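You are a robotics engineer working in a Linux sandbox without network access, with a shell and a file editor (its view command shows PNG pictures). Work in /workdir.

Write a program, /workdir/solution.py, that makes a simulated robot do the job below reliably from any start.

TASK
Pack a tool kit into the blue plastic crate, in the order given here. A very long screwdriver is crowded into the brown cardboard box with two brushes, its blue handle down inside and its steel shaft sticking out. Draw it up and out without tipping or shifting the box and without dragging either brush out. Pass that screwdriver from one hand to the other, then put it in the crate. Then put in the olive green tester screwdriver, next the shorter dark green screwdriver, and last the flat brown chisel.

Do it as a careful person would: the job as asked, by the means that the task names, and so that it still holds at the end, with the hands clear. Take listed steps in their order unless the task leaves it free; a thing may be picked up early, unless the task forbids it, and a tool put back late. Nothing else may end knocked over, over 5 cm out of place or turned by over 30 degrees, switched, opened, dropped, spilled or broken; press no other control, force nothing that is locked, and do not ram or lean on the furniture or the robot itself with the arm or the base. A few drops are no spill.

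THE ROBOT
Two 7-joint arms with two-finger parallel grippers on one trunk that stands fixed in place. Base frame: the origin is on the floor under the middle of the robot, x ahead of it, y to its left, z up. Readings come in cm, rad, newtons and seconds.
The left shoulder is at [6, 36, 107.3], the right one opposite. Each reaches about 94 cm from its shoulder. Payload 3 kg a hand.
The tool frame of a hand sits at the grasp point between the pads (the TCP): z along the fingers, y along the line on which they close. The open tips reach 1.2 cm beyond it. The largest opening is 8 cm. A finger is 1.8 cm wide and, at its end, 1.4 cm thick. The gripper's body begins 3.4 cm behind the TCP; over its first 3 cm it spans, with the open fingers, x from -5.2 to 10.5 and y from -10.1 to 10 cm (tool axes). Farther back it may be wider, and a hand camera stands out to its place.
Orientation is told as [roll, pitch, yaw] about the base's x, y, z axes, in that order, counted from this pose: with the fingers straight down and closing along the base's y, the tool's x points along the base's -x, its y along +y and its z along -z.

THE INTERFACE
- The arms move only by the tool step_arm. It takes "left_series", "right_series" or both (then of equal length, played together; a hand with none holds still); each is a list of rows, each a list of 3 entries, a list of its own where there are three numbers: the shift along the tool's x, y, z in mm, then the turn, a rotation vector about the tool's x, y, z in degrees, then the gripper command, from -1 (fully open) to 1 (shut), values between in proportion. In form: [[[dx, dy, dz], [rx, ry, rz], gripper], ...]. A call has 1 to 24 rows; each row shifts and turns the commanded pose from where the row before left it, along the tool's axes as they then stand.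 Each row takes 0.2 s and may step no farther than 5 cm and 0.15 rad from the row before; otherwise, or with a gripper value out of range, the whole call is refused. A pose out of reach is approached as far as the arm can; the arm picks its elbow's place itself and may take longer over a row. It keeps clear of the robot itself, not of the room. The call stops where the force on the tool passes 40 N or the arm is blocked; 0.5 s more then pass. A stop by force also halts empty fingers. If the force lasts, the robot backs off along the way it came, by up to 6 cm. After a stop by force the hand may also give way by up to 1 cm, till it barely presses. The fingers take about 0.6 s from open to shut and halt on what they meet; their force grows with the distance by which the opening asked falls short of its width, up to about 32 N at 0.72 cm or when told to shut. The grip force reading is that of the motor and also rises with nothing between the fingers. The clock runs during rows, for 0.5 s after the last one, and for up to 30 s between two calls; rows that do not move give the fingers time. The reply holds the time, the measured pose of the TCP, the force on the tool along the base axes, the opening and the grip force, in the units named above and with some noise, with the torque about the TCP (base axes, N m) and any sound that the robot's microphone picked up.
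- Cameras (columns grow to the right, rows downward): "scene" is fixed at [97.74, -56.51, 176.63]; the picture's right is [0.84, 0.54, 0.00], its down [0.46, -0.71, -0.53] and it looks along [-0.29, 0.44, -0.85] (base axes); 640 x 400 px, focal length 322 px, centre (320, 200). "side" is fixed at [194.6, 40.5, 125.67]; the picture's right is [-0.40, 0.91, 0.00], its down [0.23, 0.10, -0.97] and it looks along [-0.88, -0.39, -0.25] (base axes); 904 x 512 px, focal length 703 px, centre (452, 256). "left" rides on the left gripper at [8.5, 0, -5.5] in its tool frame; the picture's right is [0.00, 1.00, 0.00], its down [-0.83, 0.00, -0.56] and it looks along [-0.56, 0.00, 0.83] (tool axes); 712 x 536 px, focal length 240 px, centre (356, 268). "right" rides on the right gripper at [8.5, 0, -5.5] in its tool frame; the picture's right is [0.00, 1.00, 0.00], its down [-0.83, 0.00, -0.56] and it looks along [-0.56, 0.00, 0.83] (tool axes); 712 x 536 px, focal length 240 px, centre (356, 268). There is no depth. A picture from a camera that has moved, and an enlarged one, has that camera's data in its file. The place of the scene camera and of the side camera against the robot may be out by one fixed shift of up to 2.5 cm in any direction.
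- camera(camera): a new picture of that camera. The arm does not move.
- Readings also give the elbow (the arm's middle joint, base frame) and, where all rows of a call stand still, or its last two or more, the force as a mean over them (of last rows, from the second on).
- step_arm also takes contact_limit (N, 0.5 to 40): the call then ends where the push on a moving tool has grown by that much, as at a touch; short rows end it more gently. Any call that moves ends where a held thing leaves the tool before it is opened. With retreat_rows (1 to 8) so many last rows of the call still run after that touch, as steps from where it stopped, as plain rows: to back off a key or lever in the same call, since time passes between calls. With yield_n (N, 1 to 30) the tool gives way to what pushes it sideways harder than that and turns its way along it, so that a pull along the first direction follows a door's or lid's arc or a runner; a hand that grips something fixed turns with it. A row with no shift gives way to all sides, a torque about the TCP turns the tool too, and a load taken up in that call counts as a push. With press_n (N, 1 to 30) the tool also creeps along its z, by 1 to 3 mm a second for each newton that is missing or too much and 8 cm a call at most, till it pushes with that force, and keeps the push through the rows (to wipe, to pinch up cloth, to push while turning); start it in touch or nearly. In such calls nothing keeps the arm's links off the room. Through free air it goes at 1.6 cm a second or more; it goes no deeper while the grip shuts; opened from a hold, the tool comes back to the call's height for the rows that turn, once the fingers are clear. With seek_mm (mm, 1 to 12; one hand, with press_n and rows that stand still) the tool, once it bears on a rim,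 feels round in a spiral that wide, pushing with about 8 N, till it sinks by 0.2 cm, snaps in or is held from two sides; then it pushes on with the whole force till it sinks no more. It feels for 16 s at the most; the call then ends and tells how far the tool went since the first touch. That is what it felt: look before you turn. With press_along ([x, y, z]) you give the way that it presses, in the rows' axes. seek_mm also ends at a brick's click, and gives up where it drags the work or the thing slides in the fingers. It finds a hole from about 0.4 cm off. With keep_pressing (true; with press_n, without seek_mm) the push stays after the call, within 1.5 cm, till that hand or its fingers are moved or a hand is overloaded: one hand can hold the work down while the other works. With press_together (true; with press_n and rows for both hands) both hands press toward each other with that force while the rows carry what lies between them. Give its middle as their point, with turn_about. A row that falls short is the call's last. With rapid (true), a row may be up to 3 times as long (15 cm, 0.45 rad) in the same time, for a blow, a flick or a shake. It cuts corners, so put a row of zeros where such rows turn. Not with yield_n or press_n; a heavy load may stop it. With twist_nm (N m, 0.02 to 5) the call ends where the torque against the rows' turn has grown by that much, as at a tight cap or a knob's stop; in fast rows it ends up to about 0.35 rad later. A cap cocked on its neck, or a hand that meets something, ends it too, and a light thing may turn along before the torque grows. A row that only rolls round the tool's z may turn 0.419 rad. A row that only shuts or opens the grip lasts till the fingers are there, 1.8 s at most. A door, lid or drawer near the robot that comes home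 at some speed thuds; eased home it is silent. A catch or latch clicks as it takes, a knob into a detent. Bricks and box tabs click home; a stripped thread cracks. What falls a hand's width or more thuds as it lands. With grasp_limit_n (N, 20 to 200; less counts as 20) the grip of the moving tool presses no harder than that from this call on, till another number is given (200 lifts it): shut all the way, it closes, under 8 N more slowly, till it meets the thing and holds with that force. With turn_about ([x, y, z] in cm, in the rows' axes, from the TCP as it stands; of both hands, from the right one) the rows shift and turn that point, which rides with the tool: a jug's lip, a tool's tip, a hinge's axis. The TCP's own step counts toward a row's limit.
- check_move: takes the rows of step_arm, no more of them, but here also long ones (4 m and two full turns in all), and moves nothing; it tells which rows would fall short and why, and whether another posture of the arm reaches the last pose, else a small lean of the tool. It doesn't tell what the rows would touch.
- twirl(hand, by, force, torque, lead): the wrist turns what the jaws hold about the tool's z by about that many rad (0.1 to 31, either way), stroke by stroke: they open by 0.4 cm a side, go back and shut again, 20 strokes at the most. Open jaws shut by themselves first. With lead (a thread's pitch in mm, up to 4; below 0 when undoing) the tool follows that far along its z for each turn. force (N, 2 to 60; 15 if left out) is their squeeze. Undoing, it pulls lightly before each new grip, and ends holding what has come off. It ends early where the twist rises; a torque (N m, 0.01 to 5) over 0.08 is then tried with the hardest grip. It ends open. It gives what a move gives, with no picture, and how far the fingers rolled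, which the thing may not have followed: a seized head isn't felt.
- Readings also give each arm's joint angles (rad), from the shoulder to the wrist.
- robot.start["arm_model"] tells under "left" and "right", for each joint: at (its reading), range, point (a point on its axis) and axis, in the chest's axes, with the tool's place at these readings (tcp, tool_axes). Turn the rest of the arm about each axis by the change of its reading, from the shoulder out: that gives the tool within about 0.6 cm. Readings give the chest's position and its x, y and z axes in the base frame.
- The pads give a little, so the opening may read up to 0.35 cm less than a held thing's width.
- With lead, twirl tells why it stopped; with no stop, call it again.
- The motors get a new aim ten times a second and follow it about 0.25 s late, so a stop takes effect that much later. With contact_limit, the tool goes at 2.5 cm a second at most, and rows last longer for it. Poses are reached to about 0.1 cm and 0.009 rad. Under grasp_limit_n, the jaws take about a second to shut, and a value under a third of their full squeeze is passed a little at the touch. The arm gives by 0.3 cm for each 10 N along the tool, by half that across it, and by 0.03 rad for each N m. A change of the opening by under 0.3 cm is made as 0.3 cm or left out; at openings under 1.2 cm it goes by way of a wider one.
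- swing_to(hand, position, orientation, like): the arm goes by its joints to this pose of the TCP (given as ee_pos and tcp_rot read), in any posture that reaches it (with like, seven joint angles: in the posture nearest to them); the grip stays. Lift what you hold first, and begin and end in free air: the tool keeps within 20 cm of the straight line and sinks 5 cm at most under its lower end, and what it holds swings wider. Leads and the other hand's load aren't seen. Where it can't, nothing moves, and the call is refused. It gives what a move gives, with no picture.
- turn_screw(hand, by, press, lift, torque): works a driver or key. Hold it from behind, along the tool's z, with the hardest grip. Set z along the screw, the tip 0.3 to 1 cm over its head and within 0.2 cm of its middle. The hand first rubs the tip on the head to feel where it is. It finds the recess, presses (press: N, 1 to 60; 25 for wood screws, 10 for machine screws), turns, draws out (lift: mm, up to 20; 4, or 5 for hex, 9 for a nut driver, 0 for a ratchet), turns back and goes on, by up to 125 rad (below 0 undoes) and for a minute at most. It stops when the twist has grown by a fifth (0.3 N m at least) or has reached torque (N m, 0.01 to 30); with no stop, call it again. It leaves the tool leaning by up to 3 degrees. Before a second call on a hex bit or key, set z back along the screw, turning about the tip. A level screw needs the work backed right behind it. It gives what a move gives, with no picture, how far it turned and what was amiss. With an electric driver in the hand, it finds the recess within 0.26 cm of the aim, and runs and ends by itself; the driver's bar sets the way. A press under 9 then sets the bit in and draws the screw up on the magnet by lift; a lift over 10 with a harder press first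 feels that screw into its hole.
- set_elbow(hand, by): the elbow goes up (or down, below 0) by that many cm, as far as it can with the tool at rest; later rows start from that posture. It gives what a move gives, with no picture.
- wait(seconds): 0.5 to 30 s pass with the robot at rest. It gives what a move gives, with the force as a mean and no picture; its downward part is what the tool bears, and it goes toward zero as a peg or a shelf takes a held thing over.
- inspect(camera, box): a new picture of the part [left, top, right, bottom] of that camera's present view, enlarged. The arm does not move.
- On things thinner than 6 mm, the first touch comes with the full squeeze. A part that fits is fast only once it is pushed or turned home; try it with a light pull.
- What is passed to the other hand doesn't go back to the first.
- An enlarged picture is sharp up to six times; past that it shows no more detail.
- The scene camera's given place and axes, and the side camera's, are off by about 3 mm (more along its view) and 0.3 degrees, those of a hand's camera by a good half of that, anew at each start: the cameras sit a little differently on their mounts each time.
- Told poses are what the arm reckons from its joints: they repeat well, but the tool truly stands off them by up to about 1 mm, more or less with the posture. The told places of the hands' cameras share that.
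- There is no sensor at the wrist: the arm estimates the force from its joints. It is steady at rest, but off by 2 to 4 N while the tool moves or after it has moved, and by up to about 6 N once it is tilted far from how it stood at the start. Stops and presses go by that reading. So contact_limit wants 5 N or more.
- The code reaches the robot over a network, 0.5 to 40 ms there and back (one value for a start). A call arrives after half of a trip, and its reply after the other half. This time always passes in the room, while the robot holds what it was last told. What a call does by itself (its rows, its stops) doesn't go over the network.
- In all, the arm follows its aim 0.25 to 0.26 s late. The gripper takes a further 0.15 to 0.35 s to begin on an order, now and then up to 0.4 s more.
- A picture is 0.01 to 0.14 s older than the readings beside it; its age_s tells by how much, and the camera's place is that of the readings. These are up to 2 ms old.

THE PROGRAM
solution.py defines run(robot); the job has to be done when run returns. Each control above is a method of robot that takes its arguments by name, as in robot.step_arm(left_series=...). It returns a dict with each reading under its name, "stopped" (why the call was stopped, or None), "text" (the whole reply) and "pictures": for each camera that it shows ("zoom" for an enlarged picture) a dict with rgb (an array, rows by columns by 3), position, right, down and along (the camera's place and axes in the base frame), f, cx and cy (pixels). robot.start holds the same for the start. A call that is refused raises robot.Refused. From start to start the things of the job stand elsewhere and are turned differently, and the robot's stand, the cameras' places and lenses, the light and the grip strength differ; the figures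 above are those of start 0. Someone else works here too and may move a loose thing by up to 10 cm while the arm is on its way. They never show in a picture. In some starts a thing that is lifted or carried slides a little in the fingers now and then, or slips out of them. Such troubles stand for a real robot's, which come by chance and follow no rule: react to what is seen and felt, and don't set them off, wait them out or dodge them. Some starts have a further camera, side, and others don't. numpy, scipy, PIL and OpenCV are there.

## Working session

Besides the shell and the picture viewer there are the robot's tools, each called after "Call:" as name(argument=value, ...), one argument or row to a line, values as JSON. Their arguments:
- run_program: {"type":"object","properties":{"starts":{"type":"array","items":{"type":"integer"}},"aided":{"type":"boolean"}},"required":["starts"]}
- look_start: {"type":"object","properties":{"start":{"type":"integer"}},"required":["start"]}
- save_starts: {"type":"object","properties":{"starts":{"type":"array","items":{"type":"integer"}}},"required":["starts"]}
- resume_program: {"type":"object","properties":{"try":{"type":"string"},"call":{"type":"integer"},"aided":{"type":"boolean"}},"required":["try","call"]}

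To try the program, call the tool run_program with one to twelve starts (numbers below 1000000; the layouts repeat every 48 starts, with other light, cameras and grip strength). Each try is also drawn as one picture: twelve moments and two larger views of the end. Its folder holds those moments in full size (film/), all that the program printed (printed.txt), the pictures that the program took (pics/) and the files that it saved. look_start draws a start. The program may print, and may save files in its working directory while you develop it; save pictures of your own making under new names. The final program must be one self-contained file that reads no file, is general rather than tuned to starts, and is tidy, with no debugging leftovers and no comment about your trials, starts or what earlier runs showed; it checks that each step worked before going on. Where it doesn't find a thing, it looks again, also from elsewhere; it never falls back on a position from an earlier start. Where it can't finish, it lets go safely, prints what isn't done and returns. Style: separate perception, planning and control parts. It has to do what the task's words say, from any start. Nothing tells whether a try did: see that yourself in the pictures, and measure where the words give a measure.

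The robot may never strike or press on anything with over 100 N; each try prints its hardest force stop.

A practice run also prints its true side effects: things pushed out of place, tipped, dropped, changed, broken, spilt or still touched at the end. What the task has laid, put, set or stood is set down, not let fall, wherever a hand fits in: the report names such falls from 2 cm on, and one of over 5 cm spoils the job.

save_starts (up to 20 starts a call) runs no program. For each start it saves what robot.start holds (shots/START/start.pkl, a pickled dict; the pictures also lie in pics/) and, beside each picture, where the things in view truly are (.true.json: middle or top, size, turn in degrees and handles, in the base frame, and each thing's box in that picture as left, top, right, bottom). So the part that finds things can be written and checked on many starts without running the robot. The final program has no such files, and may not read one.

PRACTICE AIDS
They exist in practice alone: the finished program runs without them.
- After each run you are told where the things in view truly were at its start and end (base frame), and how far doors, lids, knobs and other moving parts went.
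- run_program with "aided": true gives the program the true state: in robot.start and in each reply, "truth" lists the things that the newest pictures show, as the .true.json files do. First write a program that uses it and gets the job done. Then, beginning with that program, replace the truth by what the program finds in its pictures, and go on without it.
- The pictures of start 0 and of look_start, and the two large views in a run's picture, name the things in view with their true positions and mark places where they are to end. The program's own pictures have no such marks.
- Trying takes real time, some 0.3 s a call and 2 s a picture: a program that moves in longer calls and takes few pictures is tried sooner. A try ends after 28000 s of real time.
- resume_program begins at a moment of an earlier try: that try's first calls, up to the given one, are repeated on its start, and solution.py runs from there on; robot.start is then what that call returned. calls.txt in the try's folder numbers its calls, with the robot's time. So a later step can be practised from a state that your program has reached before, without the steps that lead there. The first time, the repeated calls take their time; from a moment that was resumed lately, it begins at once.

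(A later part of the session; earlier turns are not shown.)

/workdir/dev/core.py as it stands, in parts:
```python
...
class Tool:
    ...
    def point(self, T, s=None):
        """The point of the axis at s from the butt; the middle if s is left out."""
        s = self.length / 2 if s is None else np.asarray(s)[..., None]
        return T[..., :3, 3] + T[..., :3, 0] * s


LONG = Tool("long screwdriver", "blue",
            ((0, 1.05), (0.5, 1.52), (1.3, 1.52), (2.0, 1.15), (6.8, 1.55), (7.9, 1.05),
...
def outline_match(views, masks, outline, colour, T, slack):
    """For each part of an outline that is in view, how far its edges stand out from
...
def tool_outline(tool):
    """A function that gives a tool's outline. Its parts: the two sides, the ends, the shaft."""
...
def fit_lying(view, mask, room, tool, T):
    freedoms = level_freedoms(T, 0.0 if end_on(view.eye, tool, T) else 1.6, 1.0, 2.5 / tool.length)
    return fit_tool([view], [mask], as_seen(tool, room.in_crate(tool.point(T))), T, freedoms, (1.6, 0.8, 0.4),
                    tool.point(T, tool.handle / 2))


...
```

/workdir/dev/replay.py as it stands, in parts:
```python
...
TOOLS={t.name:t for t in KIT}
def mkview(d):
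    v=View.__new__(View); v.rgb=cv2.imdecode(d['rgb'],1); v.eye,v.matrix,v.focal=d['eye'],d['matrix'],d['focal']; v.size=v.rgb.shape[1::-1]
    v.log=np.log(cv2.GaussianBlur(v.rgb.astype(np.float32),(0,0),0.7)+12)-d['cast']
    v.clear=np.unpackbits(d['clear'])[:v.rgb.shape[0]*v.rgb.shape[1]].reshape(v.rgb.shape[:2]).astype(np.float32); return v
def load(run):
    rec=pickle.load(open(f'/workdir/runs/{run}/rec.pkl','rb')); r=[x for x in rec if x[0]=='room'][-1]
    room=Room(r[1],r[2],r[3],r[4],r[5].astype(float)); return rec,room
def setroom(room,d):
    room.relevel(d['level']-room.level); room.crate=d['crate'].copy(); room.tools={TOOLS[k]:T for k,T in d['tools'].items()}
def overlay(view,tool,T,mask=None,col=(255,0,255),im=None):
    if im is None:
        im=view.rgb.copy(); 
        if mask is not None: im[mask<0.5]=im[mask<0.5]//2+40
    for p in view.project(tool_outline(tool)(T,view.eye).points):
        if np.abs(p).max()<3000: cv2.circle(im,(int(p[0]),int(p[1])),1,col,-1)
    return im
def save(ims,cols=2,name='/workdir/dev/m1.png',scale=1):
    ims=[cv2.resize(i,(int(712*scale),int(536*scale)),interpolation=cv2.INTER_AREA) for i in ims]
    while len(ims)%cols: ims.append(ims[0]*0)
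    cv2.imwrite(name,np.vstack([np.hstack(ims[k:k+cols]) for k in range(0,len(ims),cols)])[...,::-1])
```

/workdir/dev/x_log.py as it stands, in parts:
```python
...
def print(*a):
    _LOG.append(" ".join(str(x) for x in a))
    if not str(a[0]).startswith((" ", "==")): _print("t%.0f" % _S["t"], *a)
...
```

```bash
cd /workdir && for s in 51 84 54 7 8 15 16 17 19 21 23 24; do echo "-- $s"; grep "^  last" runs/028_start$s/log.txt | sed 's/screwdriver//' | cut -c1-150; done
```

```text
-- 51
  last long  [ 80.5  -30.55  76.06] -71 s0.73 v0.50 expected [ 80.6  -30.62  76.06] true ([80.4, -30.9, 76.0], -71.0, 23)
  last long  [ 81.39 -30.43  76.01] -37 s0.01 v0.56 expected [ 81.3  -30.55  76.01] true ([81.6, -30.7, 76.0], -36.0, 23)
  last long  [ 81.33 -30.52  76.03] -36 s0.64 v0.32 expected [ 81.31 -30.55  76.03] true ([81.6, -30.7, 76.0], -36.0, 23)
  last tester  [58.72  4.81 75.77] -178 s0.68 v1.00 expected [58.66  4.85 75.77] true ([58.7, 4.7, 75.7], -178.0, 0)
  last short  [ 71.27 -10.05  75.82] 164 s0.00 v1.00 expected [71.29 -9.97 75.82] true ([71.1, -10.0, 75.8], 165.0, 0)
  last short  [71.36 -9.9  75.78] 165 s0.10 v1.00 expected [71.37 -9.85 75.78] true ([71.1, -10.0, 75.8], 165.0, 0)
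  last short  [70.34 -3.68 75.81] 165 s0.56 v1.00 expected [69.99 -3.76 75.81] true ([69.5, -3.6, 75.7], 165.0, 23)
  last chisel [ 61.28 -35.44  75.57] 53 s0.69 v1.00 expected [ 61.47 -35.39  75.57] true ([61.5, -35.5, 75.5], -127.0, 1)
  last chisel [ 65.64 -14.1   75.59] 53 s0.61 v1.00 expected [ 66.06 -13.75  75.59] true ([66.1, -13.8, 75.5], -128.0, 1)
-- 84
  last long  [ 76.18 -22.32  76.04] -83 s0.26 v0.49 expected [ 76.19 -22.36  76.04] true ([76.0, -22.4, 76.0], -83.0, 112)
  last long  [ 76.07 -20.87  76.04] -83 s0.63 v0.32 expected [ 76.02 -20.88  76.04] true ([76.0, -22.4, 76.0], -83.0, 112)
  last long  [ 63.72 -23.94  76.05] -90 s0.54 v0.70 expected [ 63.82 -23.94  76.05] true ([63.5, -23.9, 76.0], -90.0, 112)
  last tester  [58.55  5.92 75.78] -31 s0.60 v1.00 expected [58.44  5.92 75.78] true ([58.4, 6.0, 75.7], -31.0, 0)
  last short  [54.17 -1.92 75.81] 180 s0.56 v1.00 expected [54.21 -1.98 75.81] true ([53.9, -1.9, 75.8], 180.0, 0)
  last chisel [ 52.55 -22.7   75.63] 177 s0.40 v1.00 expected [ 52.54 -22.91  75.63] true ([52.6, -22.8, 75.5], 178.0, 1)
-- 54
  last long  [ 81.69 -25.01  76.1 ] -91 s0.41 v0.47 expected [ 81.65 -25.01  76.1 ] true ([81.7, -25.6, 76.1], -90.0, 2)
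  last long  [ 79.16 -24.94  76.09] -90 s0.66 v0.30 expected [ 79.09 -24.94  76.09] true ([79.1, -26.0, 76.0], -90.0, 23)
  last tester  [57.61 14.83 75.76] 77 s0.67 v1.00 expected [57.57 14.79 75.76] true ([57.7, 14.9, 75.7], 76.0, 0)
  last short  [60.32 -8.81 75.78] -46 s0.00 v0.77 expected [63.16 -9.14 75.78] true ([64.4, -14.5, 75.7], -44.0, 23)
  last short  [ 64.37 -14.18  75.79] -45 s0.59 v1.00 expected [ 64.4  -14.24  75.79] true ([64.4, -14.5, 75.7], -44.0, 23)
  last short  [ 61.62 -10.82  75.8 ] -41 s0.00 v1.00 expected [ 61.62 -10.82  75.8 ] true ([61.7, -10.7, 75.7], -42.0, 157)
  last short  [ 61.66 -10.51  75.79] -42 s0.57 v1.00 expected [ 61.64 -10.55  75.79] true ([61.7, -10.7, 75.7], -42.0, 157)
  last chisel [ 62.07 -23.54  75.6 ] 162 s0.39 v1.00 expected [ 62.1  -23.45  75.6 ] true ([62.6, -23.3, 75.5], -18.0, 1)
  last chisel [ 67.03 -11.01  75.58] 67 s0.51 v0.86 expected [ 67.15 -11.04  75.58] true ([67.1, -10.8, 75.5], -114.0, 1)
  last chisel [ 66.82 -10.83  75.58] 65 s0.44 v1.00 expected [ 66.92 -10.88  75.58] true ([67.2, -10.9, 75.5], -115.0, 1)
-- 7
  last long  [ 81.83 -20.14  75.99] -91 s0.54 v0.55 expected [ 81.71 -20.14  75.99] true ([81.7, -20.6, 76.1], -90.0, 2)
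  last long  [ 79.94 -16.54  76.  ] -91 s0.63 v0.44 expected [ 79.98 -17.69  76.  ] true ([80.0, -17.9, 76.0], -90.0, 23)
  last tester  [ 63.52 -17.21  75.75] 18 s0.73 v1.00 expected [ 63.52 -17.17  75.75] true ([63.4, -17.2, 75.7], 17.0, 0)
  last short  [58.6   2.13 75.83] 26 s0.54 v0.87 expected [58.64  2.09 75.83] true ([58.6, 2.2, 75.8], 25.0, 0)
  last chisel [ 55.28 -25.91  75.62] 73 s0.30 v1.00 expected [ 55.08 -25.85  75.62] true ([54.9, -26.3, 75.5], -106.0, 1)
  last chisel [ 54.75 -26.72  75.63] 74 s0.62 v1.00 expected [ 55.04 -26.46  75.63] true ([54.9, -26.3, 75.5], -106.0, 1)
-- 8
  last long  [ 81.7  -24.06  76.06] -90 s0.61 v0.32 expected [ 81.8  -24.06  76.06] true ([81.7, -25.6, 76.1], -90.0, 2)
  last long  [ 74.15 -20.02  76.05] -85 s0.00 v0.91 expected [ 74.12 -20.02  76.05] true ([74.2, -21.6, 76.0], -84.0, 23)
  last long  [ 74.11 -20.02  76.06] -84 s0.12 v0.91 expected [ 74.17 -20.02  76.06] true ([74.2, -21.6, 76.0], -84.0, 23)
  last tester  [ 62.24 -24.5   75.74] 179 s0.71 v0.76 expected [ 62.39 -24.53  75.74] true ([62.5, -24.4, 75.7], 179.0, 0)
  last short  [ 62.11 -12.2   75.79] 174 s0.60 v1.00 expected [ 62.1  -12.29  75.79] true ([62.1, -12.1, 75.8], 174.0, 0)
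  last short  [60.52 -7.19 75.8 ] -160 s0.62 v1.00 expected [60.51 -7.15 75.8 ] true ([60.4, -7.0, 75.7], -160.0, 113)
  last chisel [ 58.65 -36.72  75.61] 79 s0.58 v1.00 expected [ 58.76 -36.12  75.61] true ([58.7, -36.0, 75.5], 78.0, 1)
  last chisel [ 63.55 -17.08  75.6 ] 78 s0.63 v1.00 expected [ 63.54 -17.07  75.6 ] true ([63.4, -17.0, 75.5], 78.0, 1)
-- 15
  last long  [ 76.96 -19.97  76.01] -91 s0.64 v0.50 expected [ 76.94 -19.97  76.01] true ([76.7, -20.6, 76.1], -90.0, 2)
  last long  [ 78.26 -18.57  76.  ] -92 s0.04 v0.91 expected [ 78.24 -18.57  76.  ] true ([77.9, -19.2, 76.0], -92.0, 23)
  last long  [ 77.82 -17.75  75.99] -91 s0.67 v0.36 expected [ 77.82 -18.69  75.99] true ([77.9, -19.2, 76.0], -92.0, 23)
  last tester  [66.59  7.46 75.76] 35 s0.12 v1.00 expected [66.62  7.41 75.76] true ([66.5, 7.4, 75.7], 35.0, 0)
  last tester  [66.58  7.41 75.77] 35 s0.76 v1.00 expected [66.59  7.4  75.77] true ([66.5, 7.4, 75.7], 35.0, 0)
  last short  [65.73 -6.44 75.83] -148 s0.51 v1.00 expected [65.71 -6.41 75.83] true ([65.3, -6.6, 75.8], -148.0, 0)
  last chisel [49.78 -3.37 75.6 ] 99 s0.63 v1.00 expected [49.85 -3.53 75.6 ] true ([49.8, -3.5, 75.5], 99.0, 1)
-- 16
  last long  [ 76.65 -25.23  76.08] -91 s0.71 v0.48 expected [ 76.61 -25.23  76.08] true ([76.7, -25.6, 76.1], -90.0, 2)
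  last long  [ 72.23 -28.62  76.07] -91 s0.65 v0.26 expected [ 72.17 -28.58  76.07] true ([72.1, -29.7, 76.0], -92.0, 23)
  last tester  [59.23  1.93 75.78] 173 s0.50 v1.00 expected [59.23  1.91 75.78] true ([59.1, 1.9, 75.7], 173.0, 0)
  last short  [ 59.45 -10.49  75.8 ] -168 s0.55 v1.00 expected [ 59.25 -10.52  75.8 ] true ([59.3, -10.3, 75.8], -167.0, 0)
  last chisel [ 54.2  -28.06  75.6 ] 120 s0.50 v1.00 expected [ 54.38 -27.95  75.6 ] true ([54.8, -28.3, 75.5], 120.0, 1)
-- 17
  last long  [ 76.77 -25.08  76.08] -91 s0.54 v0.49 expected [ 76.61 -25.08  76.08] true ([76.7, -25.6, 76.1], -90.0, 2)
  last long  [ 77.41 -26.45  76.05] -97 s0.03 v0.89 expected [ 77.36 -26.45  76.05] true ([77.3, -27.0, 76.0], -97.0, 23)
  last long  [ 77.21 -25.73  76.06] -97 s0.44 v0.30 expected [ 77.11 -26.46  76.06] true ([77.3, -27.0, 76.0], -97.0, 23)
  last tester  [ 54.9  -12.73  75.66] 2 s0.71 v1.00 expected [ 54.9  -12.71  75.66] true ([55.2, -12.9, 75.7], 1.0, 0)
  last short  [68.52 -6.38 75.67] -26 s0.00 v1.00 expected [68.52 -6.38 75.67] true ([69.0, -6.5, 75.8], -26.0, 0)
  last short  [68.51 -6.16 75.7 ] -25 s0.59 v1.00 expected [68.62 -6.22 75.7 ] true ([69.0, -6.5, 75.8], -26.0, 0)
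  last chisel [59.3  -5.23 75.5 ] 73 s0.46 v1.00 expected [59.44 -5.05 75.5 ] true ([59.6, -5.4, 75.5], -107.0, 1)
-- 19
  last long  [ 71.64 -20.3   76.03] -91 s0.45 v0.49 expected [ 71.65 -20.3   76.03] true ([71.7, -20.6, 76.1], -90.0, 2)
  last long  [ 71.96 -19.29  76.01] -97 s0.00 v0.91 expected [ 71.93 -19.29  76.01] true ([71.9, -19.6, 76.0], -97.0, 23)
  last long  [ 72.12 -18.62  76.02] -97 s0.68 v0.26 expected [ 72.06 -18.66  76.02] true ([71.9, -19.6, 76.0], -97.0, 23)
  last tester  [47.75 -1.18 75.74] -75 s0.00 v0.88 expected [47.04 -1.59 75.74] true ([53.3, -3.3, 75.7], -72.0, 23)
  last tester  [53.13 -3.16 75.74] -73 s0.00 v1.00 expected [53.22 -3.26 75.74] true ([53.3, -3.3, 75.7], -72.0, 23)
  last tester  [53.14 -3.26 75.76] -73 s0.00 v1.00 expected [53.21 -3.24 75.76] true ([53.3, -3.3, 75.7], -72.0, 23)
  last short  [64.74 -0.09 75.79] 60 s0.58 v1.00 expected [64.76 -0.1  75.79] true ([64.8, 0.2, 75.8], 60.0, 0)
  last short  [64.32 -0.09 75.79] 60 s0.68 v1.00 expected [64.3  -0.08 75.79] true ([64.4, 0.2, 75.7], 59.0, 113)
  last chisel [ 47.48 -16.22  75.58] 110 s0.66 v1.00 expected [ 47.69 -16.44  75.58] true ([47.8, -16.5, 75.5], 111.0, 1)
-- 21
  last long  [ 81.57 -25.38  76.03] -91 s0.53 v0.49 expected [ 81.54 -25.38  76.03] true ([81.7, -25.6, 76.1], -90.0, 2)
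  last long  [ 80.82 -24.65  76.02] -94 s0.00 v0.89 expected [ 80.79 -24.65  76.02] true ([80.9, -24.7, 76.0], -94.0, 23)
  last tester  [66.   -3.89 75.73] -16 s0.08 v1.00 expected [66.01 -3.86 75.73] true ([66.2, -4.1, 75.7], -16.0, 0)
  last tester  [65.99 -4.02 75.73] -16 s0.00 v1.00 expected [66.01 -3.95 75.73] true ([66.2, -4.1, 75.7], -16.0, 0)
  last short  [75.06 -6.22 75.74] -96 s0.77 v1.00 expected [75.09 -6.21 75.74] true ([75.1, -6.2, 75.8], -96.0, 0)
  last chisel [ 56.71 -16.59  75.56] 73 s0.10 v1.00 expected [ 56.85 -16.63  75.56] true ([56.6, -17.3, 75.5], 73.0, 1)
  last chisel [ 56.74 -16.99  75.55] 71 s0.67 v1.00 expected [ 56.78 -17.03  75.55] true ([56.6, -17.3, 75.5], 73.0, 1)
-- 23
  last long  [ 76.78 -19.7   76.01] -91 s0.22 v0.51 expected [ 76.78 -19.7   76.01] true ([76.7, -20.6, 76.1], -90.0, 2)
  last long  [ 76.64 -19.38  76.  ] -90 s0.68 v0.53 expected [ 76.85 -20.19  76.  ] true ([76.7, -20.6, 76.1], -90.0, 2)
  last tester  [56.96  3.62 75.77] 84 s0.65 v1.00 expected [56.97  3.65 75.77] true ([57.0, 3.8, 75.7], 84.0, 0)
  last short  [63.72 -4.9  75.82] 45 s0.51 v1.00 expected [63.72 -4.9  75.82] true ([63.9, -4.7, 75.8], 44.0, 0)
  last chisel [ 56.54 -19.59  75.6 ] 138 s0.19 v1.00 expected [ 56.48 -19.66  75.6 ] true ([59.1, -28.9, 75.5], -44.0, 1)
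  last chisel [ 58.38 -28.52  75.61] 136 s0.00 v1.00 expected [ 58.47 -28.43  75.61] true ([59.1, -28.9, 75.5], -44.0, 1)
  last chisel [ 58.38 -28.61  75.6 ] 136 s0.00 v1.00 expected [ 58.52 -28.46  75.6 ] true ([59.1, -28.9, 75.5], -44.0, 1)
  last chisel [71.1  -0.81 75.63] 117 s0.00 v1.00 expected [71.2  -0.76 75.63] true ([71.6, -1.2, 75.5], -62.0, 1)
  last chisel [71.14 -0.86 75.61] 118 s0.00 v1.00 expected [71.22 -0.82 75.61] true ([71.6, -1.2, 75.5], -62.0, 1)
-- 24
  last long  [ 76.7  -20.28  75.98] -90 s0.74 v0.42 expected [ 76.59 -20.08  75.98] true ([76.7, -20.6, 76.1], -90.0, 2)
  last long  [ 76.56 -19.88  75.99] -88 s0.72 v0.58 expected [ 76.47 -20.46  75.99] true ([76.6, -20.7, 76.0], -88.0, 23)
  last long  [ 76.01 -20.35  76.01] -88 s0.77 v0.62 expected [ 76.07 -20.6   76.01] true ([76.1, -20.6, 76.0], -88.0, 23)
  last tester  [51.74  7.6  75.7 ] -99 s0.33 v0.88 expected [51.78  7.62 75.7 ] true ([51.7, 7.6, 75.7], -99.0, 0)
  last tester  [51.77  7.56 75.71] -99 s0.59 v0.77 expected [51.79  7.63 75.71] true ([51.7, 7.6, 75.7], -99.0, 0)
  last short  [56.82 -4.2  75.72] 142 s0.10 v1.00 expected [56.44 -3.92 75.72] true ([56.4, -4.0, 75.8], 142.0, 0)
  last short  [56.43 -3.94 75.73] 142 s0.18 v1.00 expected [56.46 -3.91 75.73] true ([56.4, -4.0, 75.8], 142.0, 0)
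```

```bash
cd /workdir && grep -n "crate moved\|has been moved" runs/028_start51/log.txt | cut -c1-200 | head -40; grep -n "^  held" runs/028_*/log.txt | cut -c6-200 | sed 's/long screwdriver//; s/log.txt//'
```

```text
108:  crate moved False 0.0s match 0.84 [('box', [89.8, -8.7, 82.5])]
117:  crate moved False 3.9s match 0.47 [('box', [89.8, -8.7, 82.5]), ('plastic crate', [96.7, 28.0, 83.5])]
123:The crate has been moved.
124:  crate moved True 4.8s match 0.00 [('box', [89.8, -8.7, 82.5]), ('plastic crate', [96.7, 28.0, 83.5])]
130:The crate has been moved.
131:  crate moved True 5.1s match 0.26 [('box', [89.8, -8.7, 82.5]), ('plastic crate', [96.7, 28.0, 83.5])]
134:  crate moved False 0.0s match 0.84 [('box', [89.8, -8.7, 82.5]), ('plastic crate', [96.7, 28.0, 83.5])]
140:The crate has been moved.
141:  crate moved True 5.5s match 0.44 [('box', [89.8, -8.7, 82.5]), ('plastic crate', [96.7, 28.0, 83.5])]
144:  crate moved False 0.0s match 0.50 [('box', [89.8, -8.7, 82.5]), ('plastic crate', [96.7, 28.0, 83.5])]
150:The crate has been moved.
151:  crate moved True 4.6s match 0.29 [('box', [89.8, -8.7, 82.5]), ('plastic crate', [96.7, 28.0, 83.5])]
154:  crate moved False 0.0s match 0.84 [('box', [89.8, -8.7, 82.5]), ('plastic crate', [96.7, 28.0, 83.5])]
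160:The crate has been moved.
161:  crate moved True 4.3s match 0.24 [('box', [89.8, -8.7, 82.5]), ('plastic crate', [96.7, 28.0, 83.5])]
164:  crate moved False 5.3s match 0.24 [('box', [89.8, -8.7, 82.5]), ('plastic crate', [96.7, 28.0, 83.5])]
170:The crate has been moved.
171:  crate moved True 5.1s match 0.25 [('box', [89.8, -8.7, 82.5]), ('plastic crate', [96.7, 28.0, 83.5])]
174:  crate moved False 0.0s match 0.84 [('box', [89.8, -8.7, 82.5]), ('plastic crate', [96.7, 28.0, 83.5])]
180:The crate has been moved.
181:  crate moved True 4.5s match 0.33 [('box', [89.8, -8.7, 82.5]), ('plastic crate', [96.7, 28.0, 83.5])]
184:  crate moved False 5.7s match 0.32 [('box', [89.8, -8.7, 82.5]), ('plastic crate', [96.7, 28.0, 83.5])]
190:The crate has been moved.
191:  crate moved True 5.5s match 0.26 [('box', [89.8, -8.7, 82.5]), ('plastic crate', [96.7, 28.0, 83.5])]
194:  crate moved False 0.0s match 0.84 [('box', [89.8, -8.7, 82.5]), ('plastic crate', [96.7, 28.0, 83.5])]
200:  crate moved False 0.0s match 0.84 [('box', [89.8, -8.7, 82.5]), ('plastic crate', [96.7, 28.0, 83.5])]
206:  crate moved False 0.0s match 0.84 [('box', [89.8, -8.7, 82.5]), ('plastic crate', [96.7, 28.0, 83.5])]
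212:The crate has been moved.
213:  crate moved True 4.7s match 0.29 [('box', [89.8, -8.7, 82.5]), ('plastic crate', [96.7, 28.0, 83.5])]
216:  crate moved False 5.9s match 0.49 [('box', [89.8, -8.7, 82.5]), ('plastic crate', [96.7, 28.0, 83.5])]
222:The crate has been moved.
223:  crate moved True 5.5s match 0.42 [('box', [89.8, -8.7, 82.5]), ('plastic crate', [96.7, 28.0, 83.5])]
226:  crate moved False 0.0s match 0.85 [('box', [89.8, -8.7, 82.5]), ('plastic crate', [96.7, 28.0, 83.5])]
232:  crate moved False 5.7s match 0.31 [('box', [89.8, -8.7, 82.5]), ('plastic crate', [96.7, 28.0, 83.5])]
266:  crate moved False 0.0s match 0.84 [('box', [89.8, -8.7, 82.5]), ('plastic crate', [96.7, 28.0, 83.5])]
273:  crate moved False 4.3s match 0.37 [('box', [89.8, -8.7, 82.5]), ('plastic crate', [96.7, 28.0, 83.5])]
352:  crate moved False 0.0s match 0.85 [('box', [89.8, -8.7, 82.5]), ('plastic crate', [96.7, 28.0, 83.5])]
358:  crate moved False 5.5s match 0.42 [('box', [89.8, -8.7, 82.5]), ('plastic crate', [96.7, 28.0, 83.5])]
414:  crate moved False 0.0s match 0.85 [('box', [89.8, -8.7, 82.5])]
425:  crate moved False 5.3s match 0.14 [('box', [89.8, -8.7, 82.5]), ('plastic crate', [96.7, 28.0, 83.5])]
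028_start15/:97:  held  expected [69.66 -9.58 88.47] seen [70.04 -9.63 88.36] -18 s0.74 v0.69 turn 1.5 true ([70.2, -9.8, 88.5], -19.0, 21) 0.1s
028_start15/:120:  held  expected [ 87.66  36.15 101.76] seen [ 87.4   37.12 101.67] 44 s0.48 v0.72 turn 4.0 true ([87.8, 36.2, 101.7], 39.0, 53) 0.3s
028_start15/:133:  held  expected [ 87.56  32.48 102.85] seen [ 87.13  31.24 102.74] -29 s0.49 v0.73 turn 5.7 true ([86.9, 31.7, 102.5], -28.0, 74) 0.3s
028_start15/:146:  held  expected [ 87.25  36.16 102.32] seen [ 86.45  36.88 101.99] 44 s0.47 v0.71 turn 4.8 true ([86.7, 36.1, 102.0], 41.0, 57) 0.2s
028_start15/:158:  held  expected [ 87.23  37.26 102.29] seen [ 87.54  37.06 102.17] 37 s0.64 v0.80 turn 1.7 true ([87.4, 36.4, 102.1], 35.0, 64) 0.3s
028_start16/:80:  held  expected [ 71.31 -15.51  86.78] seen [ 71.93 -15.78  86.85] -18 s0.68 v0.84 turn 0.5 true ([72.4, -15.9, 86.8], -18.0, 25) 0.4s
028_start16/:103:  held  expected [ 74.69  30.08 100.16] seen [74.71 30.23 99.95] 25 s0.58 v0.94 turn 1.8 true ([75.1, 30.2, 100.2], 23.0, 66) 0.4s
028_start17/:97:  held  expected [ 73.52 -17.13  96.72] seen [ 74.38 -16.55  95.88] -38 s0.60 v0.93 turn 21.2 true ([74.4, -16.7, 95.9], -39.0, 73) 1.2s
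028_start17/:119:  held  expected [ 89.65  26.74 100.59] seen [ 89.62  26.7  100.45] 35 s0.68 v0.89 turn 1.1 true ([89.7, 26.7, 100.7], 35.0, 116) 0.4s
028_start19/:98:  held  expected [71.87 -8.3  99.64] seen [72.02 -8.32 99.68] -14 s0.55 v0.31 turn 0.9 true ([72.8, -8.5, 99.7], -13.0, 27) 0.3s
028_start19/:119:  held  expected [ 66.73  28.67 100.24] seen [ 67.73  28.97 100.68] 13 s0.65 v0.96 turn 1.7 true ([67.5, 28.8, 100.3], 12.0, 69) 0.4s
028_start19/:131:  held  expected [ 67.04  29.44 100.51] seen [ 67.01  29.46 100.49] 11 s0.64 v0.96 turn 0.2 true ([66.7, 29.3, 100.0], 11.0, 72) 0.3s
028_start21/:78:  held  expected [ 73.7  -17.84  83.42] seen [ 76.47 -12.98  83.66] -116 s0.19 v0.42 turn 2.5 true ([73.7, -17.8, 83.4], -118.0, 11) 6.4s
028_start21/:85:  held  expected [ 73.7  -17.84  83.42] seen [ 73.85 -17.66  83.07] -122 s0.65 v0.94 turn 5.9 true ([73.7, -17.8, 83.4], -118.0, 11) 0.2s
028_start21/:106:  held  expected [ 72.36 -15.67  85.35] seen [ 72.21 -14.89  84.88] -124 s0.69 v0.44 turn 3.6 true ([72.2, -15.9, 85.7], -120.0, 18) 0.2s
028_start21/:131:  held  expected [ 95.99  29.26 101.69] seen [ 96.51  30.04 101.92] 14 s0.77 v0.81 turn 4.3 true ([96.6, 29.8, 102.2], 13.0, 42) 0.2s
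028_start21/:143:  held  expected [ 96.66  31.22 102.44] seen [ 96.66  31.11 102.4 ] 9 s0.77 v0.81 turn 0.5 true ([96.7, 30.9, 102.6], 9.0, 36) 0.5s
028_start23/:74:  held  expected [67.84 -5.64 97.29] seen [68.12 -5.35 97.76] 151 s0.56 v0.29 turn 2.8 true ([67.6, -5.6, 97.5], 154.0, 55) 0.3s
028_start23/:95:  held  expected [78.79 31.44 99.69] seen [ 78.84  31.48 100.23] 143 s0.74 v0.94 turn 7.8 true ([78.5, 31.8, 99.8], 143.0, 107) 0.4s
028_start23/:107:  held  expected [ 78.85  31.51 100.02] seen [ 78.81  31.5  100.01] 143 s0.76 v0.94 turn 0.5 true ([78.6, 31.8, 99.6], 143.0, 109) 0.3s
028_start24/:116:  held  expected [ 65.25 -14.83  88.27] seen [ 65.   -15.14  88.09] 76 s0.75 v0.66 turn 1.5 true ([65.1, -14.7, 88.0], 76.0, 62) 0.4s
028_start24/:139:  held  expected [76.01 33.62 99.56] seen [76.32 33.86 99.78] 35 s0.55 v0.93 turn 4.9 true ([76.4, 33.8, 99.9], 35.0, 68) 0.3s
028_start24/:151:  held  expected [ 75.96  33.8  100.02] seen [ 75.92  33.79 100.05] 34 s0.76 v0.93 turn 0.3 true ([76.1, 33.8, 100.1], 33.0, 67) 0.3s
028_start51/:98:  held  expected [ 77.88 -18.85 100.77] seen [ 78.09 -18.65 100.45] -16 s0.71 v0.50 turn 6.0 true ([78.2, -18.5, 100.3], -15.0, 63) 0.2s
028_start51/:120:  held  expected [ 96.76  31.18 102.21] seen [ 96.57  31.49 101.72] 29 s0.74 v0.78 turn 2.1 true ([96.8, 31.3, 102.0], 27.0, 88) 0.5s
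028_start51/:203:  held  expected [ 97.21  29.04 102.6 ] seen [ 96.86  29.49 102.49] 32 s0.69 v0.77 turn 2.4 true ([97.5, 28.8, 102.9], 28.0, 87) 0.4s
028_start51/:235:  held  expected [ 96.84  30.98 102.57] seen [ 96.77  31.14 102.32] 33 s0.72 v0.84 turn 1.2 true ([97.5, 30.2, 102.9], 28.0, 93) 0.6s
028_start54/:81:  held  expected [ 75.73 -22.24  86.7 ] seen [ 76.63 -22.29  86.52] -13 s0.69 v0.56 turn 0.9 true ([76.9, -22.5, 86.6], -13.0, 21) 0.2s
028_start54/:105:  held  expected [ 81.27  27.4  101.67] seen [ 80.91  26.92 101.72] 65 s0.72 v0.73 turn 0.5 true ([81.4, 27.6, 101.6], 65.0, 70) 0.3s
028_start7/:81:  held  expected [ 76.73 -20.23  83.9 ] seen [ 76.79 -20.3   83.95] -32 s0.61 v0.65 turn 1.4 true ([77.0, -20.4, 83.9], -32.0, 12) 0.2s
028_start7/:105:  held  expected [ 91.45  36.26 101.86] seen [ 91.24  36.71 101.99] 24 s0.74 v0.79 turn 2.3 true ([91.6, 36.3, 102.0], 23.0, 28) 0.4s
028_start8/:110:  held  expected [ 73.81  -3.23 100.67] seen [ 75.15  -2.63 100.06] -17 s0.60 v0.64 turn 12.4 true ([75.5, -3.0, 100.3], -17.0, 31) 0.2s
028_start8/:132:  held  expected [ 72.31  31.51 101.58] seen [ 72.83  31.15 101.48] 2 s0.62 v0.89 turn 1.7 true ([72.7, 31.4, 101.4], 3.0, 65) 0.4s
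028_start84/:168:  held  expected [ 72.23  -6.61 101.1 ] seen [ 71.65  -6.29 102.71] 43 s0.54 v0.60 turn 6.5 true ([71.9, -6.9, 101.1], 40.0, 164) 0.3s
028_start84/:189:  held  expected [ 81.75  29.2  100.26] seen [81.7  28.94 98.81] 32 s0.73 v0.95 turn 4.4 true ([81.5, 29.0, 98.9], 33.0, 162) 0.4s
028_start84/:201:  held  expected [ 81.58  29.66 101.  ] seen [ 81.01  29.94 100.9 ] 36 s0.72 v0.95 turn 5.2 true ([81.3, 29.7, 101.1], 32.0, 160) 0.3s
028_start84/:213:  held  expected [81.7  29.37 99.87] seen [81.7  29.43 99.95] 33 s0.74 v0.96 turn 0.6 true ([82.0, 29.1, 100.1], 29.0, 165) 0.2s
```

```bash
cd /workdir && cat > dev/t_last.py <<'E'
from replay import *
ims=[];rows=[]
for run in sorted(glob.glob('/workdir/runs/'+sys.argv[1]+'_start*')):
    rec,room=load(run.split('/')[-1])
    for r in rec:
        if r[0]=='last':
            v=mkview(r[1][0]); setroom(room,r[2]); tool=TOOLS[r[3]]; T=r[4]
            s=fit_lying(v,v.clear,room,tool,T)
            there=np.linalg.norm(tool.point(T)[:2]-r[5][0][:2])<2
            if s.score<0.34 or not there:
                m,_=outline_match([v],[v.clear],tool_outline(tool),tool.colour,s.pose,0.2)
                print(len(ims),run[-7:],tool.name,there,'%.2f'%s.score,{int(k):round(float(x),2) for k,x in m.items()})
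                im=overlay(v,tool,s.pose); cv2.putText(im,str(len(ims)),(20,60),0,2,(255,255,0),3); ims.append(im)
save(ims[:20],5,scale=0.5)
E
dev/py dev/t_last.py 028
```

```text
0 start15 long screwdriver True 0.04 {0: 0.42, 1: 0.74, 3: 0.61}
1 start15 tester screwdriver True 0.12 {0: 0.7, 1: 0.51, 3: 0.68}
2 start17 long screwdriver True 0.03 {0: 0.87, 1: 0.39, 3: 0.62}
3 start17 short screwdriver True 0.00 {0: 0.35, 1: 0.54, 3: 0.54}
4 start19 long screwdriver True 0.00 {0: 0.6, 1: 0.54, 3: 0.62}
5 start19 tester screwdriver False 0.00 {0: 0.04, 1: 0.12, 2: 0.07, 3: 0.05}
6 start19 tester screwdriver True 0.00 {0: 0.49, 1: 0.59, 2: 0.63, 3: 0.66}
7 start19 tester screwdriver True 0.00 {0: 0.43, 1: 0.52, 3: 0.64}
8 start21 long screwdriver True 0.00 {0: 0.87, 1: 0.36, 3: 0.58}
9 start21 tester screwdriver True 0.08 {0: 0.45, 1: 0.61, 3: 0.59}
10 start21 tester screwdriver True 0.00 {0: 0.48, 1: 0.44, 3: 0.48}
11 start21 chisel True 0.10 {0: 0.64, 1: 0.38}
12 start23 long screwdriver True 0.22 {0: 0.66, 1: 0.76, 3: 0.64}
13 start23 chisel False 0.19 {0: 0.23, 1: 0.18}
14 start23 chisel True 0.00 {0: 0.5, 1: 0.53}
15 start23 chisel True 0.00 {0: 0.54, 1: 0.5}
16 start23 chisel True 0.00 {0: 0.63, 1: 0.57}
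17 start23 chisel True 0.00 {0: 0.58, 1: 0.6}
18 start24 tester screwdriver True 0.33 {0: 0.64, 1: 0.67, 2: 0.65, 3: 0.61}
19 start24 short screwdriver True 0.10 {0: 0.46, 1: 0.43, 2: 0.56, 3: 0.68}
20 start24 short screwdriver True 0.18 {0: 0.57, 1: 0.51, 3: 0.69}
21 start51 long screwdriver True 0.01 {1: 0.74, 3: 0.62}
22 start51 short screwdriver True 0.00 {0: 0.53, 1: 0.39, 3: 0.7}
23 start51 short screwdriver True 0.10 {0: 0.48, 1: 0.39, 3: 0.64}
24 start54 short screwdriver False 0.00 {0: 0.06, 1: 0.06, 2: 0.08, 3: 0.53}
25 start54 short screwdriver True 0.00 {0: 0.44, 1: 0.42, 3: 0.62}
26 _start7 chisel True 0.30 {0: 0.25, 1: 0.46}
27 _start8 long screwdriver True 0.00 {0: 0.49, 1: 0.47, 3: 0.61}
28 _start8 long screwdriver True 0.12 {0: 0.75, 1: 0.25, 3: 0.61}
29 start84 long screwdriver True 0.26 {0: 0.83, 1: 0.07, 2: 0.23, 3: 0.65}
```

View /workdir/dev/m1.png

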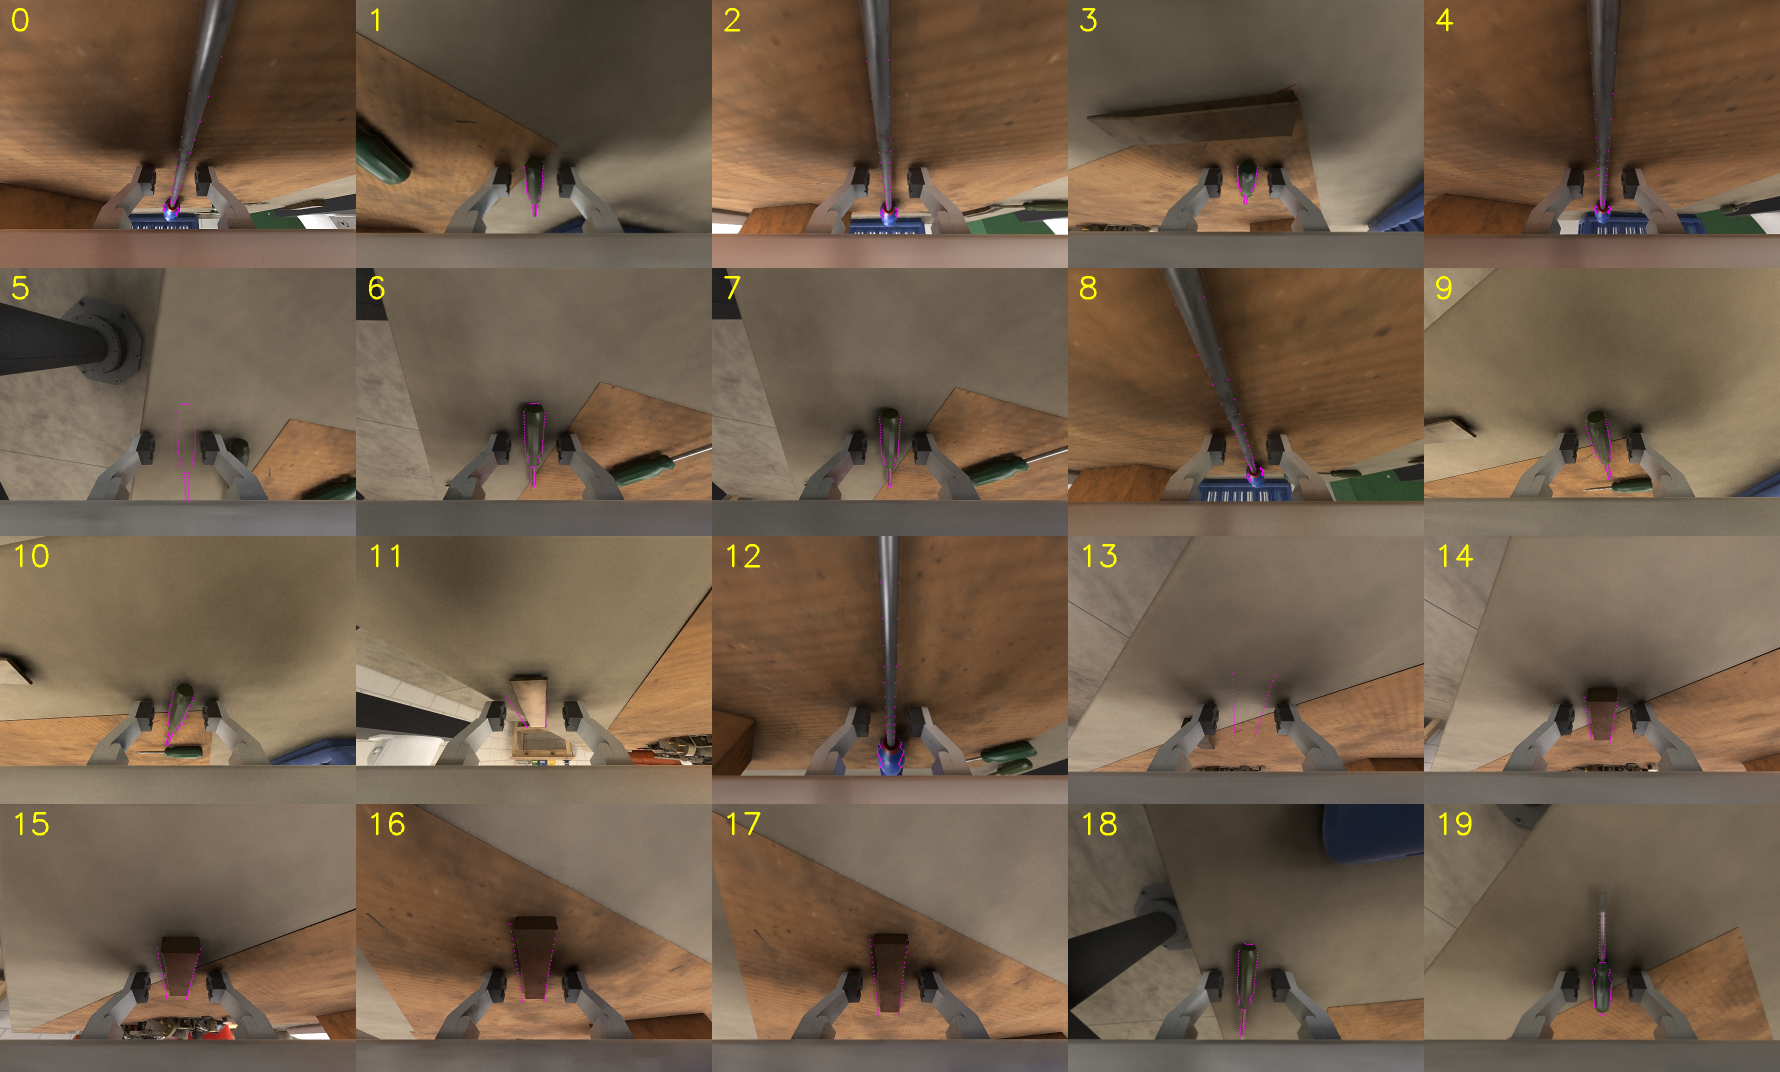

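```bash
cd /workdir && ls runs/028_start51/pics | grep scene | head -40 | tr '\n' ' '; sed -n 112,135p runs/028_start51/log.txt | cut -c1-170
```

```text
000_scene.json 000_scene.png 083_scene.json 083_scene.png 088_scene.json 088_scene.png 091_scene.json 091_scene.png 093_scene.json 093_scene.png 094_scene.json 094_scene.png 096_scene.json 096_scene.png 097_scene.json 097_scene.png 099_scene.json 099_scene.png 100_scene.json 100_scene.png 102_scene.json 102_scene.png 103_scene.json 103_scene.png 105_scene.json 105_scene.png 106_scene.json 106_scene.png 108_scene.json 108_scene.png 109_scene.json 109_scene.png 111_scene.json 111_scene.png 112_scene.json 112_scene.png 114_scene.json 114_scene.png 117_scene.json 117_scene.png     #68 t169 r 20r [83.52, -28.07, 115.02] [-0.01 -0.84  1.34] w 4.13 F [1.3, -1.0, 0.9]  
  route left 2 0.5s
    #69 t174 l 15r [70.75, -2.92, 111.42] [ 0.44 -0.19 -2.88] w 2.85 F [-1.3, -1.1, -3.4]  
    #70 t177 l 15r [84.51, 24.91, 102.99] [ 0.38 -0.19 -2.72] w 2.85 F [-1.7, -0.8, -1.9]  
    #71 camera {'camera': 'scene'}
  crate moved False 3.9s match 0.47 [('box', [89.8, -8.7, 82.5]), ('plastic crate', [96.7, 28.0, 83.5])]
    #72 inspect {'camera': 'right', 'box': [238, 165, 467, 337]}
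    #73 camera {'camera': 'left'}
  held long screwdriver expected [ 96.76  31.18 102.21] seen [ 96.57  31.49 101.72] 29 s0.74 v0.78 turn 2.1 true ([96.8, 31.3, 102.0], 27.0, 88) 0.5s
== stow
    #74 camera {'camera': 'scene'}
The crate has been moved.
  crate moved True 4.8s match 0.00 [('box', [89.8, -8.7, 82.5]), ('plastic crate', [96.7, 28.0, 83.5])]
  plan lay the long screwdriver in the crate [-12.56  -1.84   0.4    0.08  -0.04  -0.28] cost 2.0 0.4s
  plan look [ 82.11 -23.37 112.67   1.47  -0.85] cost 0.4 0.2s
  route left 1 0.1s
    #75 t189 l 8r [74.37, 23.77, 102.24] [-0.08 -0.13 -2.66] w 2.85 F [-0.4, -2.0, -0.6]  
    #76 camera {'camera': 'scene'}
The crate has been moved.
  crate moved True 5.1s match 0.26 [('box', [89.8, -8.7, 82.5]), ('plastic crate', [96.7, 28.0, 83.5])]
== stow
    #77 camera {'camera': 'scene'}
  crate moved False 0.0s match 0.84 [('box', [89.8, -8.7, 82.5]), ('plastic crate', [96.7, 28.0, 83.5])]
  plan lay the long screwdriver in the crate [-12.27  -3.85   0.42  -0.31  -0.05  -1.67] cost 4.3 0.4s
```

```bash
cd /workdir && dev/py - <<'E'
import cv2,numpy as np
ims=[cv2.resize(cv2.imread(f'runs/028_start51/pics/{n}_scene.png')[0:260,300:640],None,fx=1.6,fy=1.6) for n in ('000','083','088','091','093','094')]
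cv2.imwrite('dev/m1.png',np.vstack([np.hstack(ims[:3]),np.hstack(ims[3:])]))
E
```

```text
(no output)
```

View /workdir/dev/m1.png

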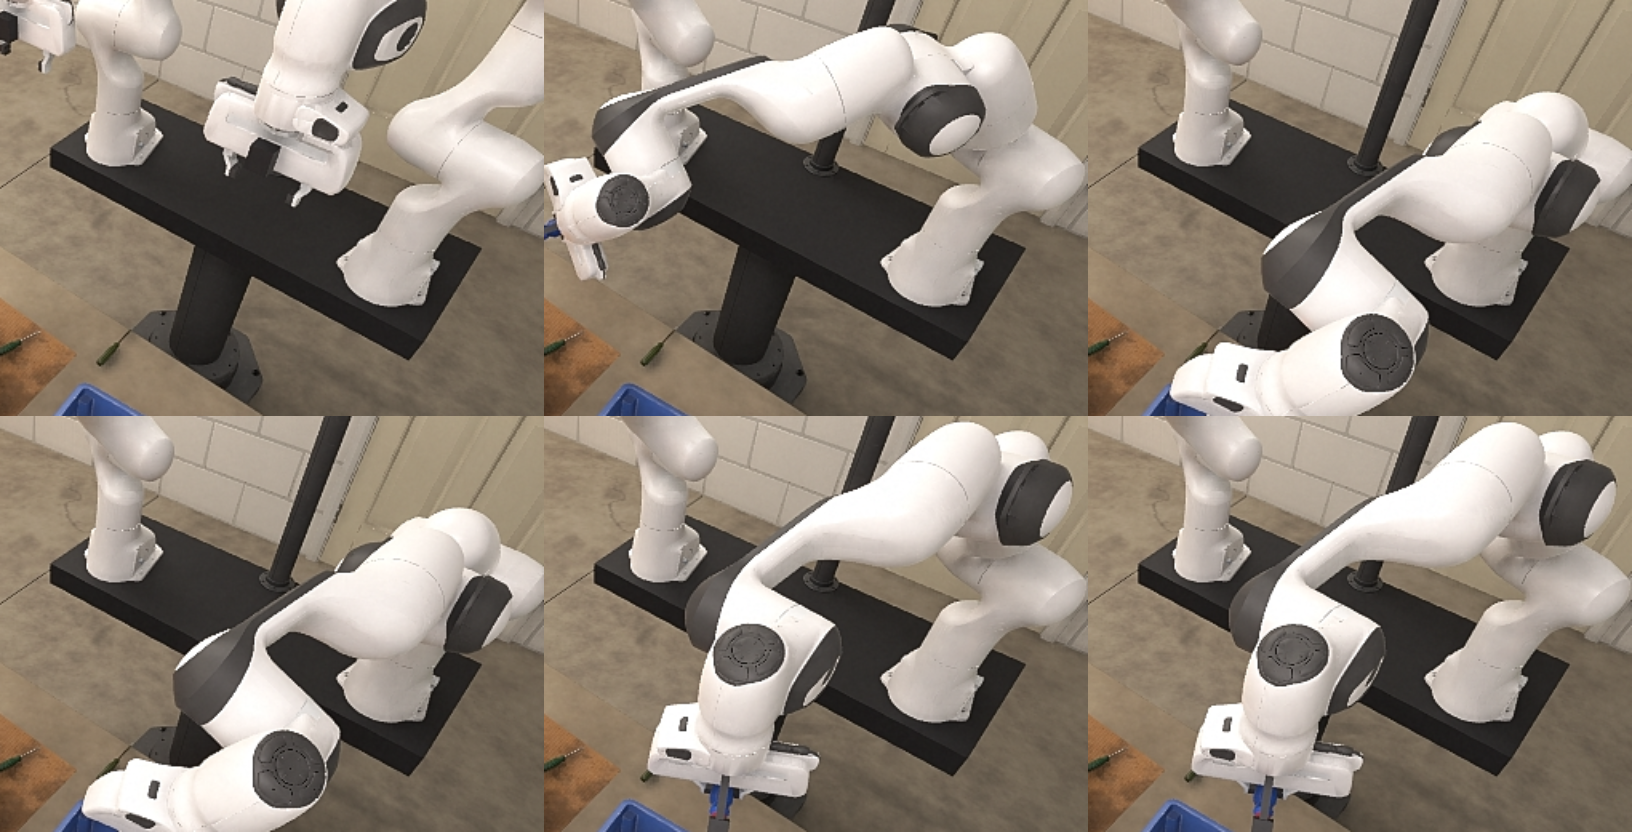

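```bash
cd /workdir && cat runs/028_start51/pics/088_scene.json | head -c 600; dev/py - <<'E'
import cv2,numpy as np
ims=[cv2.imread(f'runs/028_start51/pics/{n}_scene.png') for n in ('000','088','093','096')]
cv2.imwrite('dev/m1.png',np.vstack([np.hstack(ims[:2]),np.hstack(ims[2:])]))
E
```

```text
{"position": [121.41, 41.3, 170.74], "right": [-0.6665, 0.7455, 0.0], "down": [0.5749, 0.5139, -0.6367], "along": [-0.4747, -0.4244, -0.7711], "f": 379.8, "cx": 320.0, "cy": 200.0, "age_s": 0.087}
```

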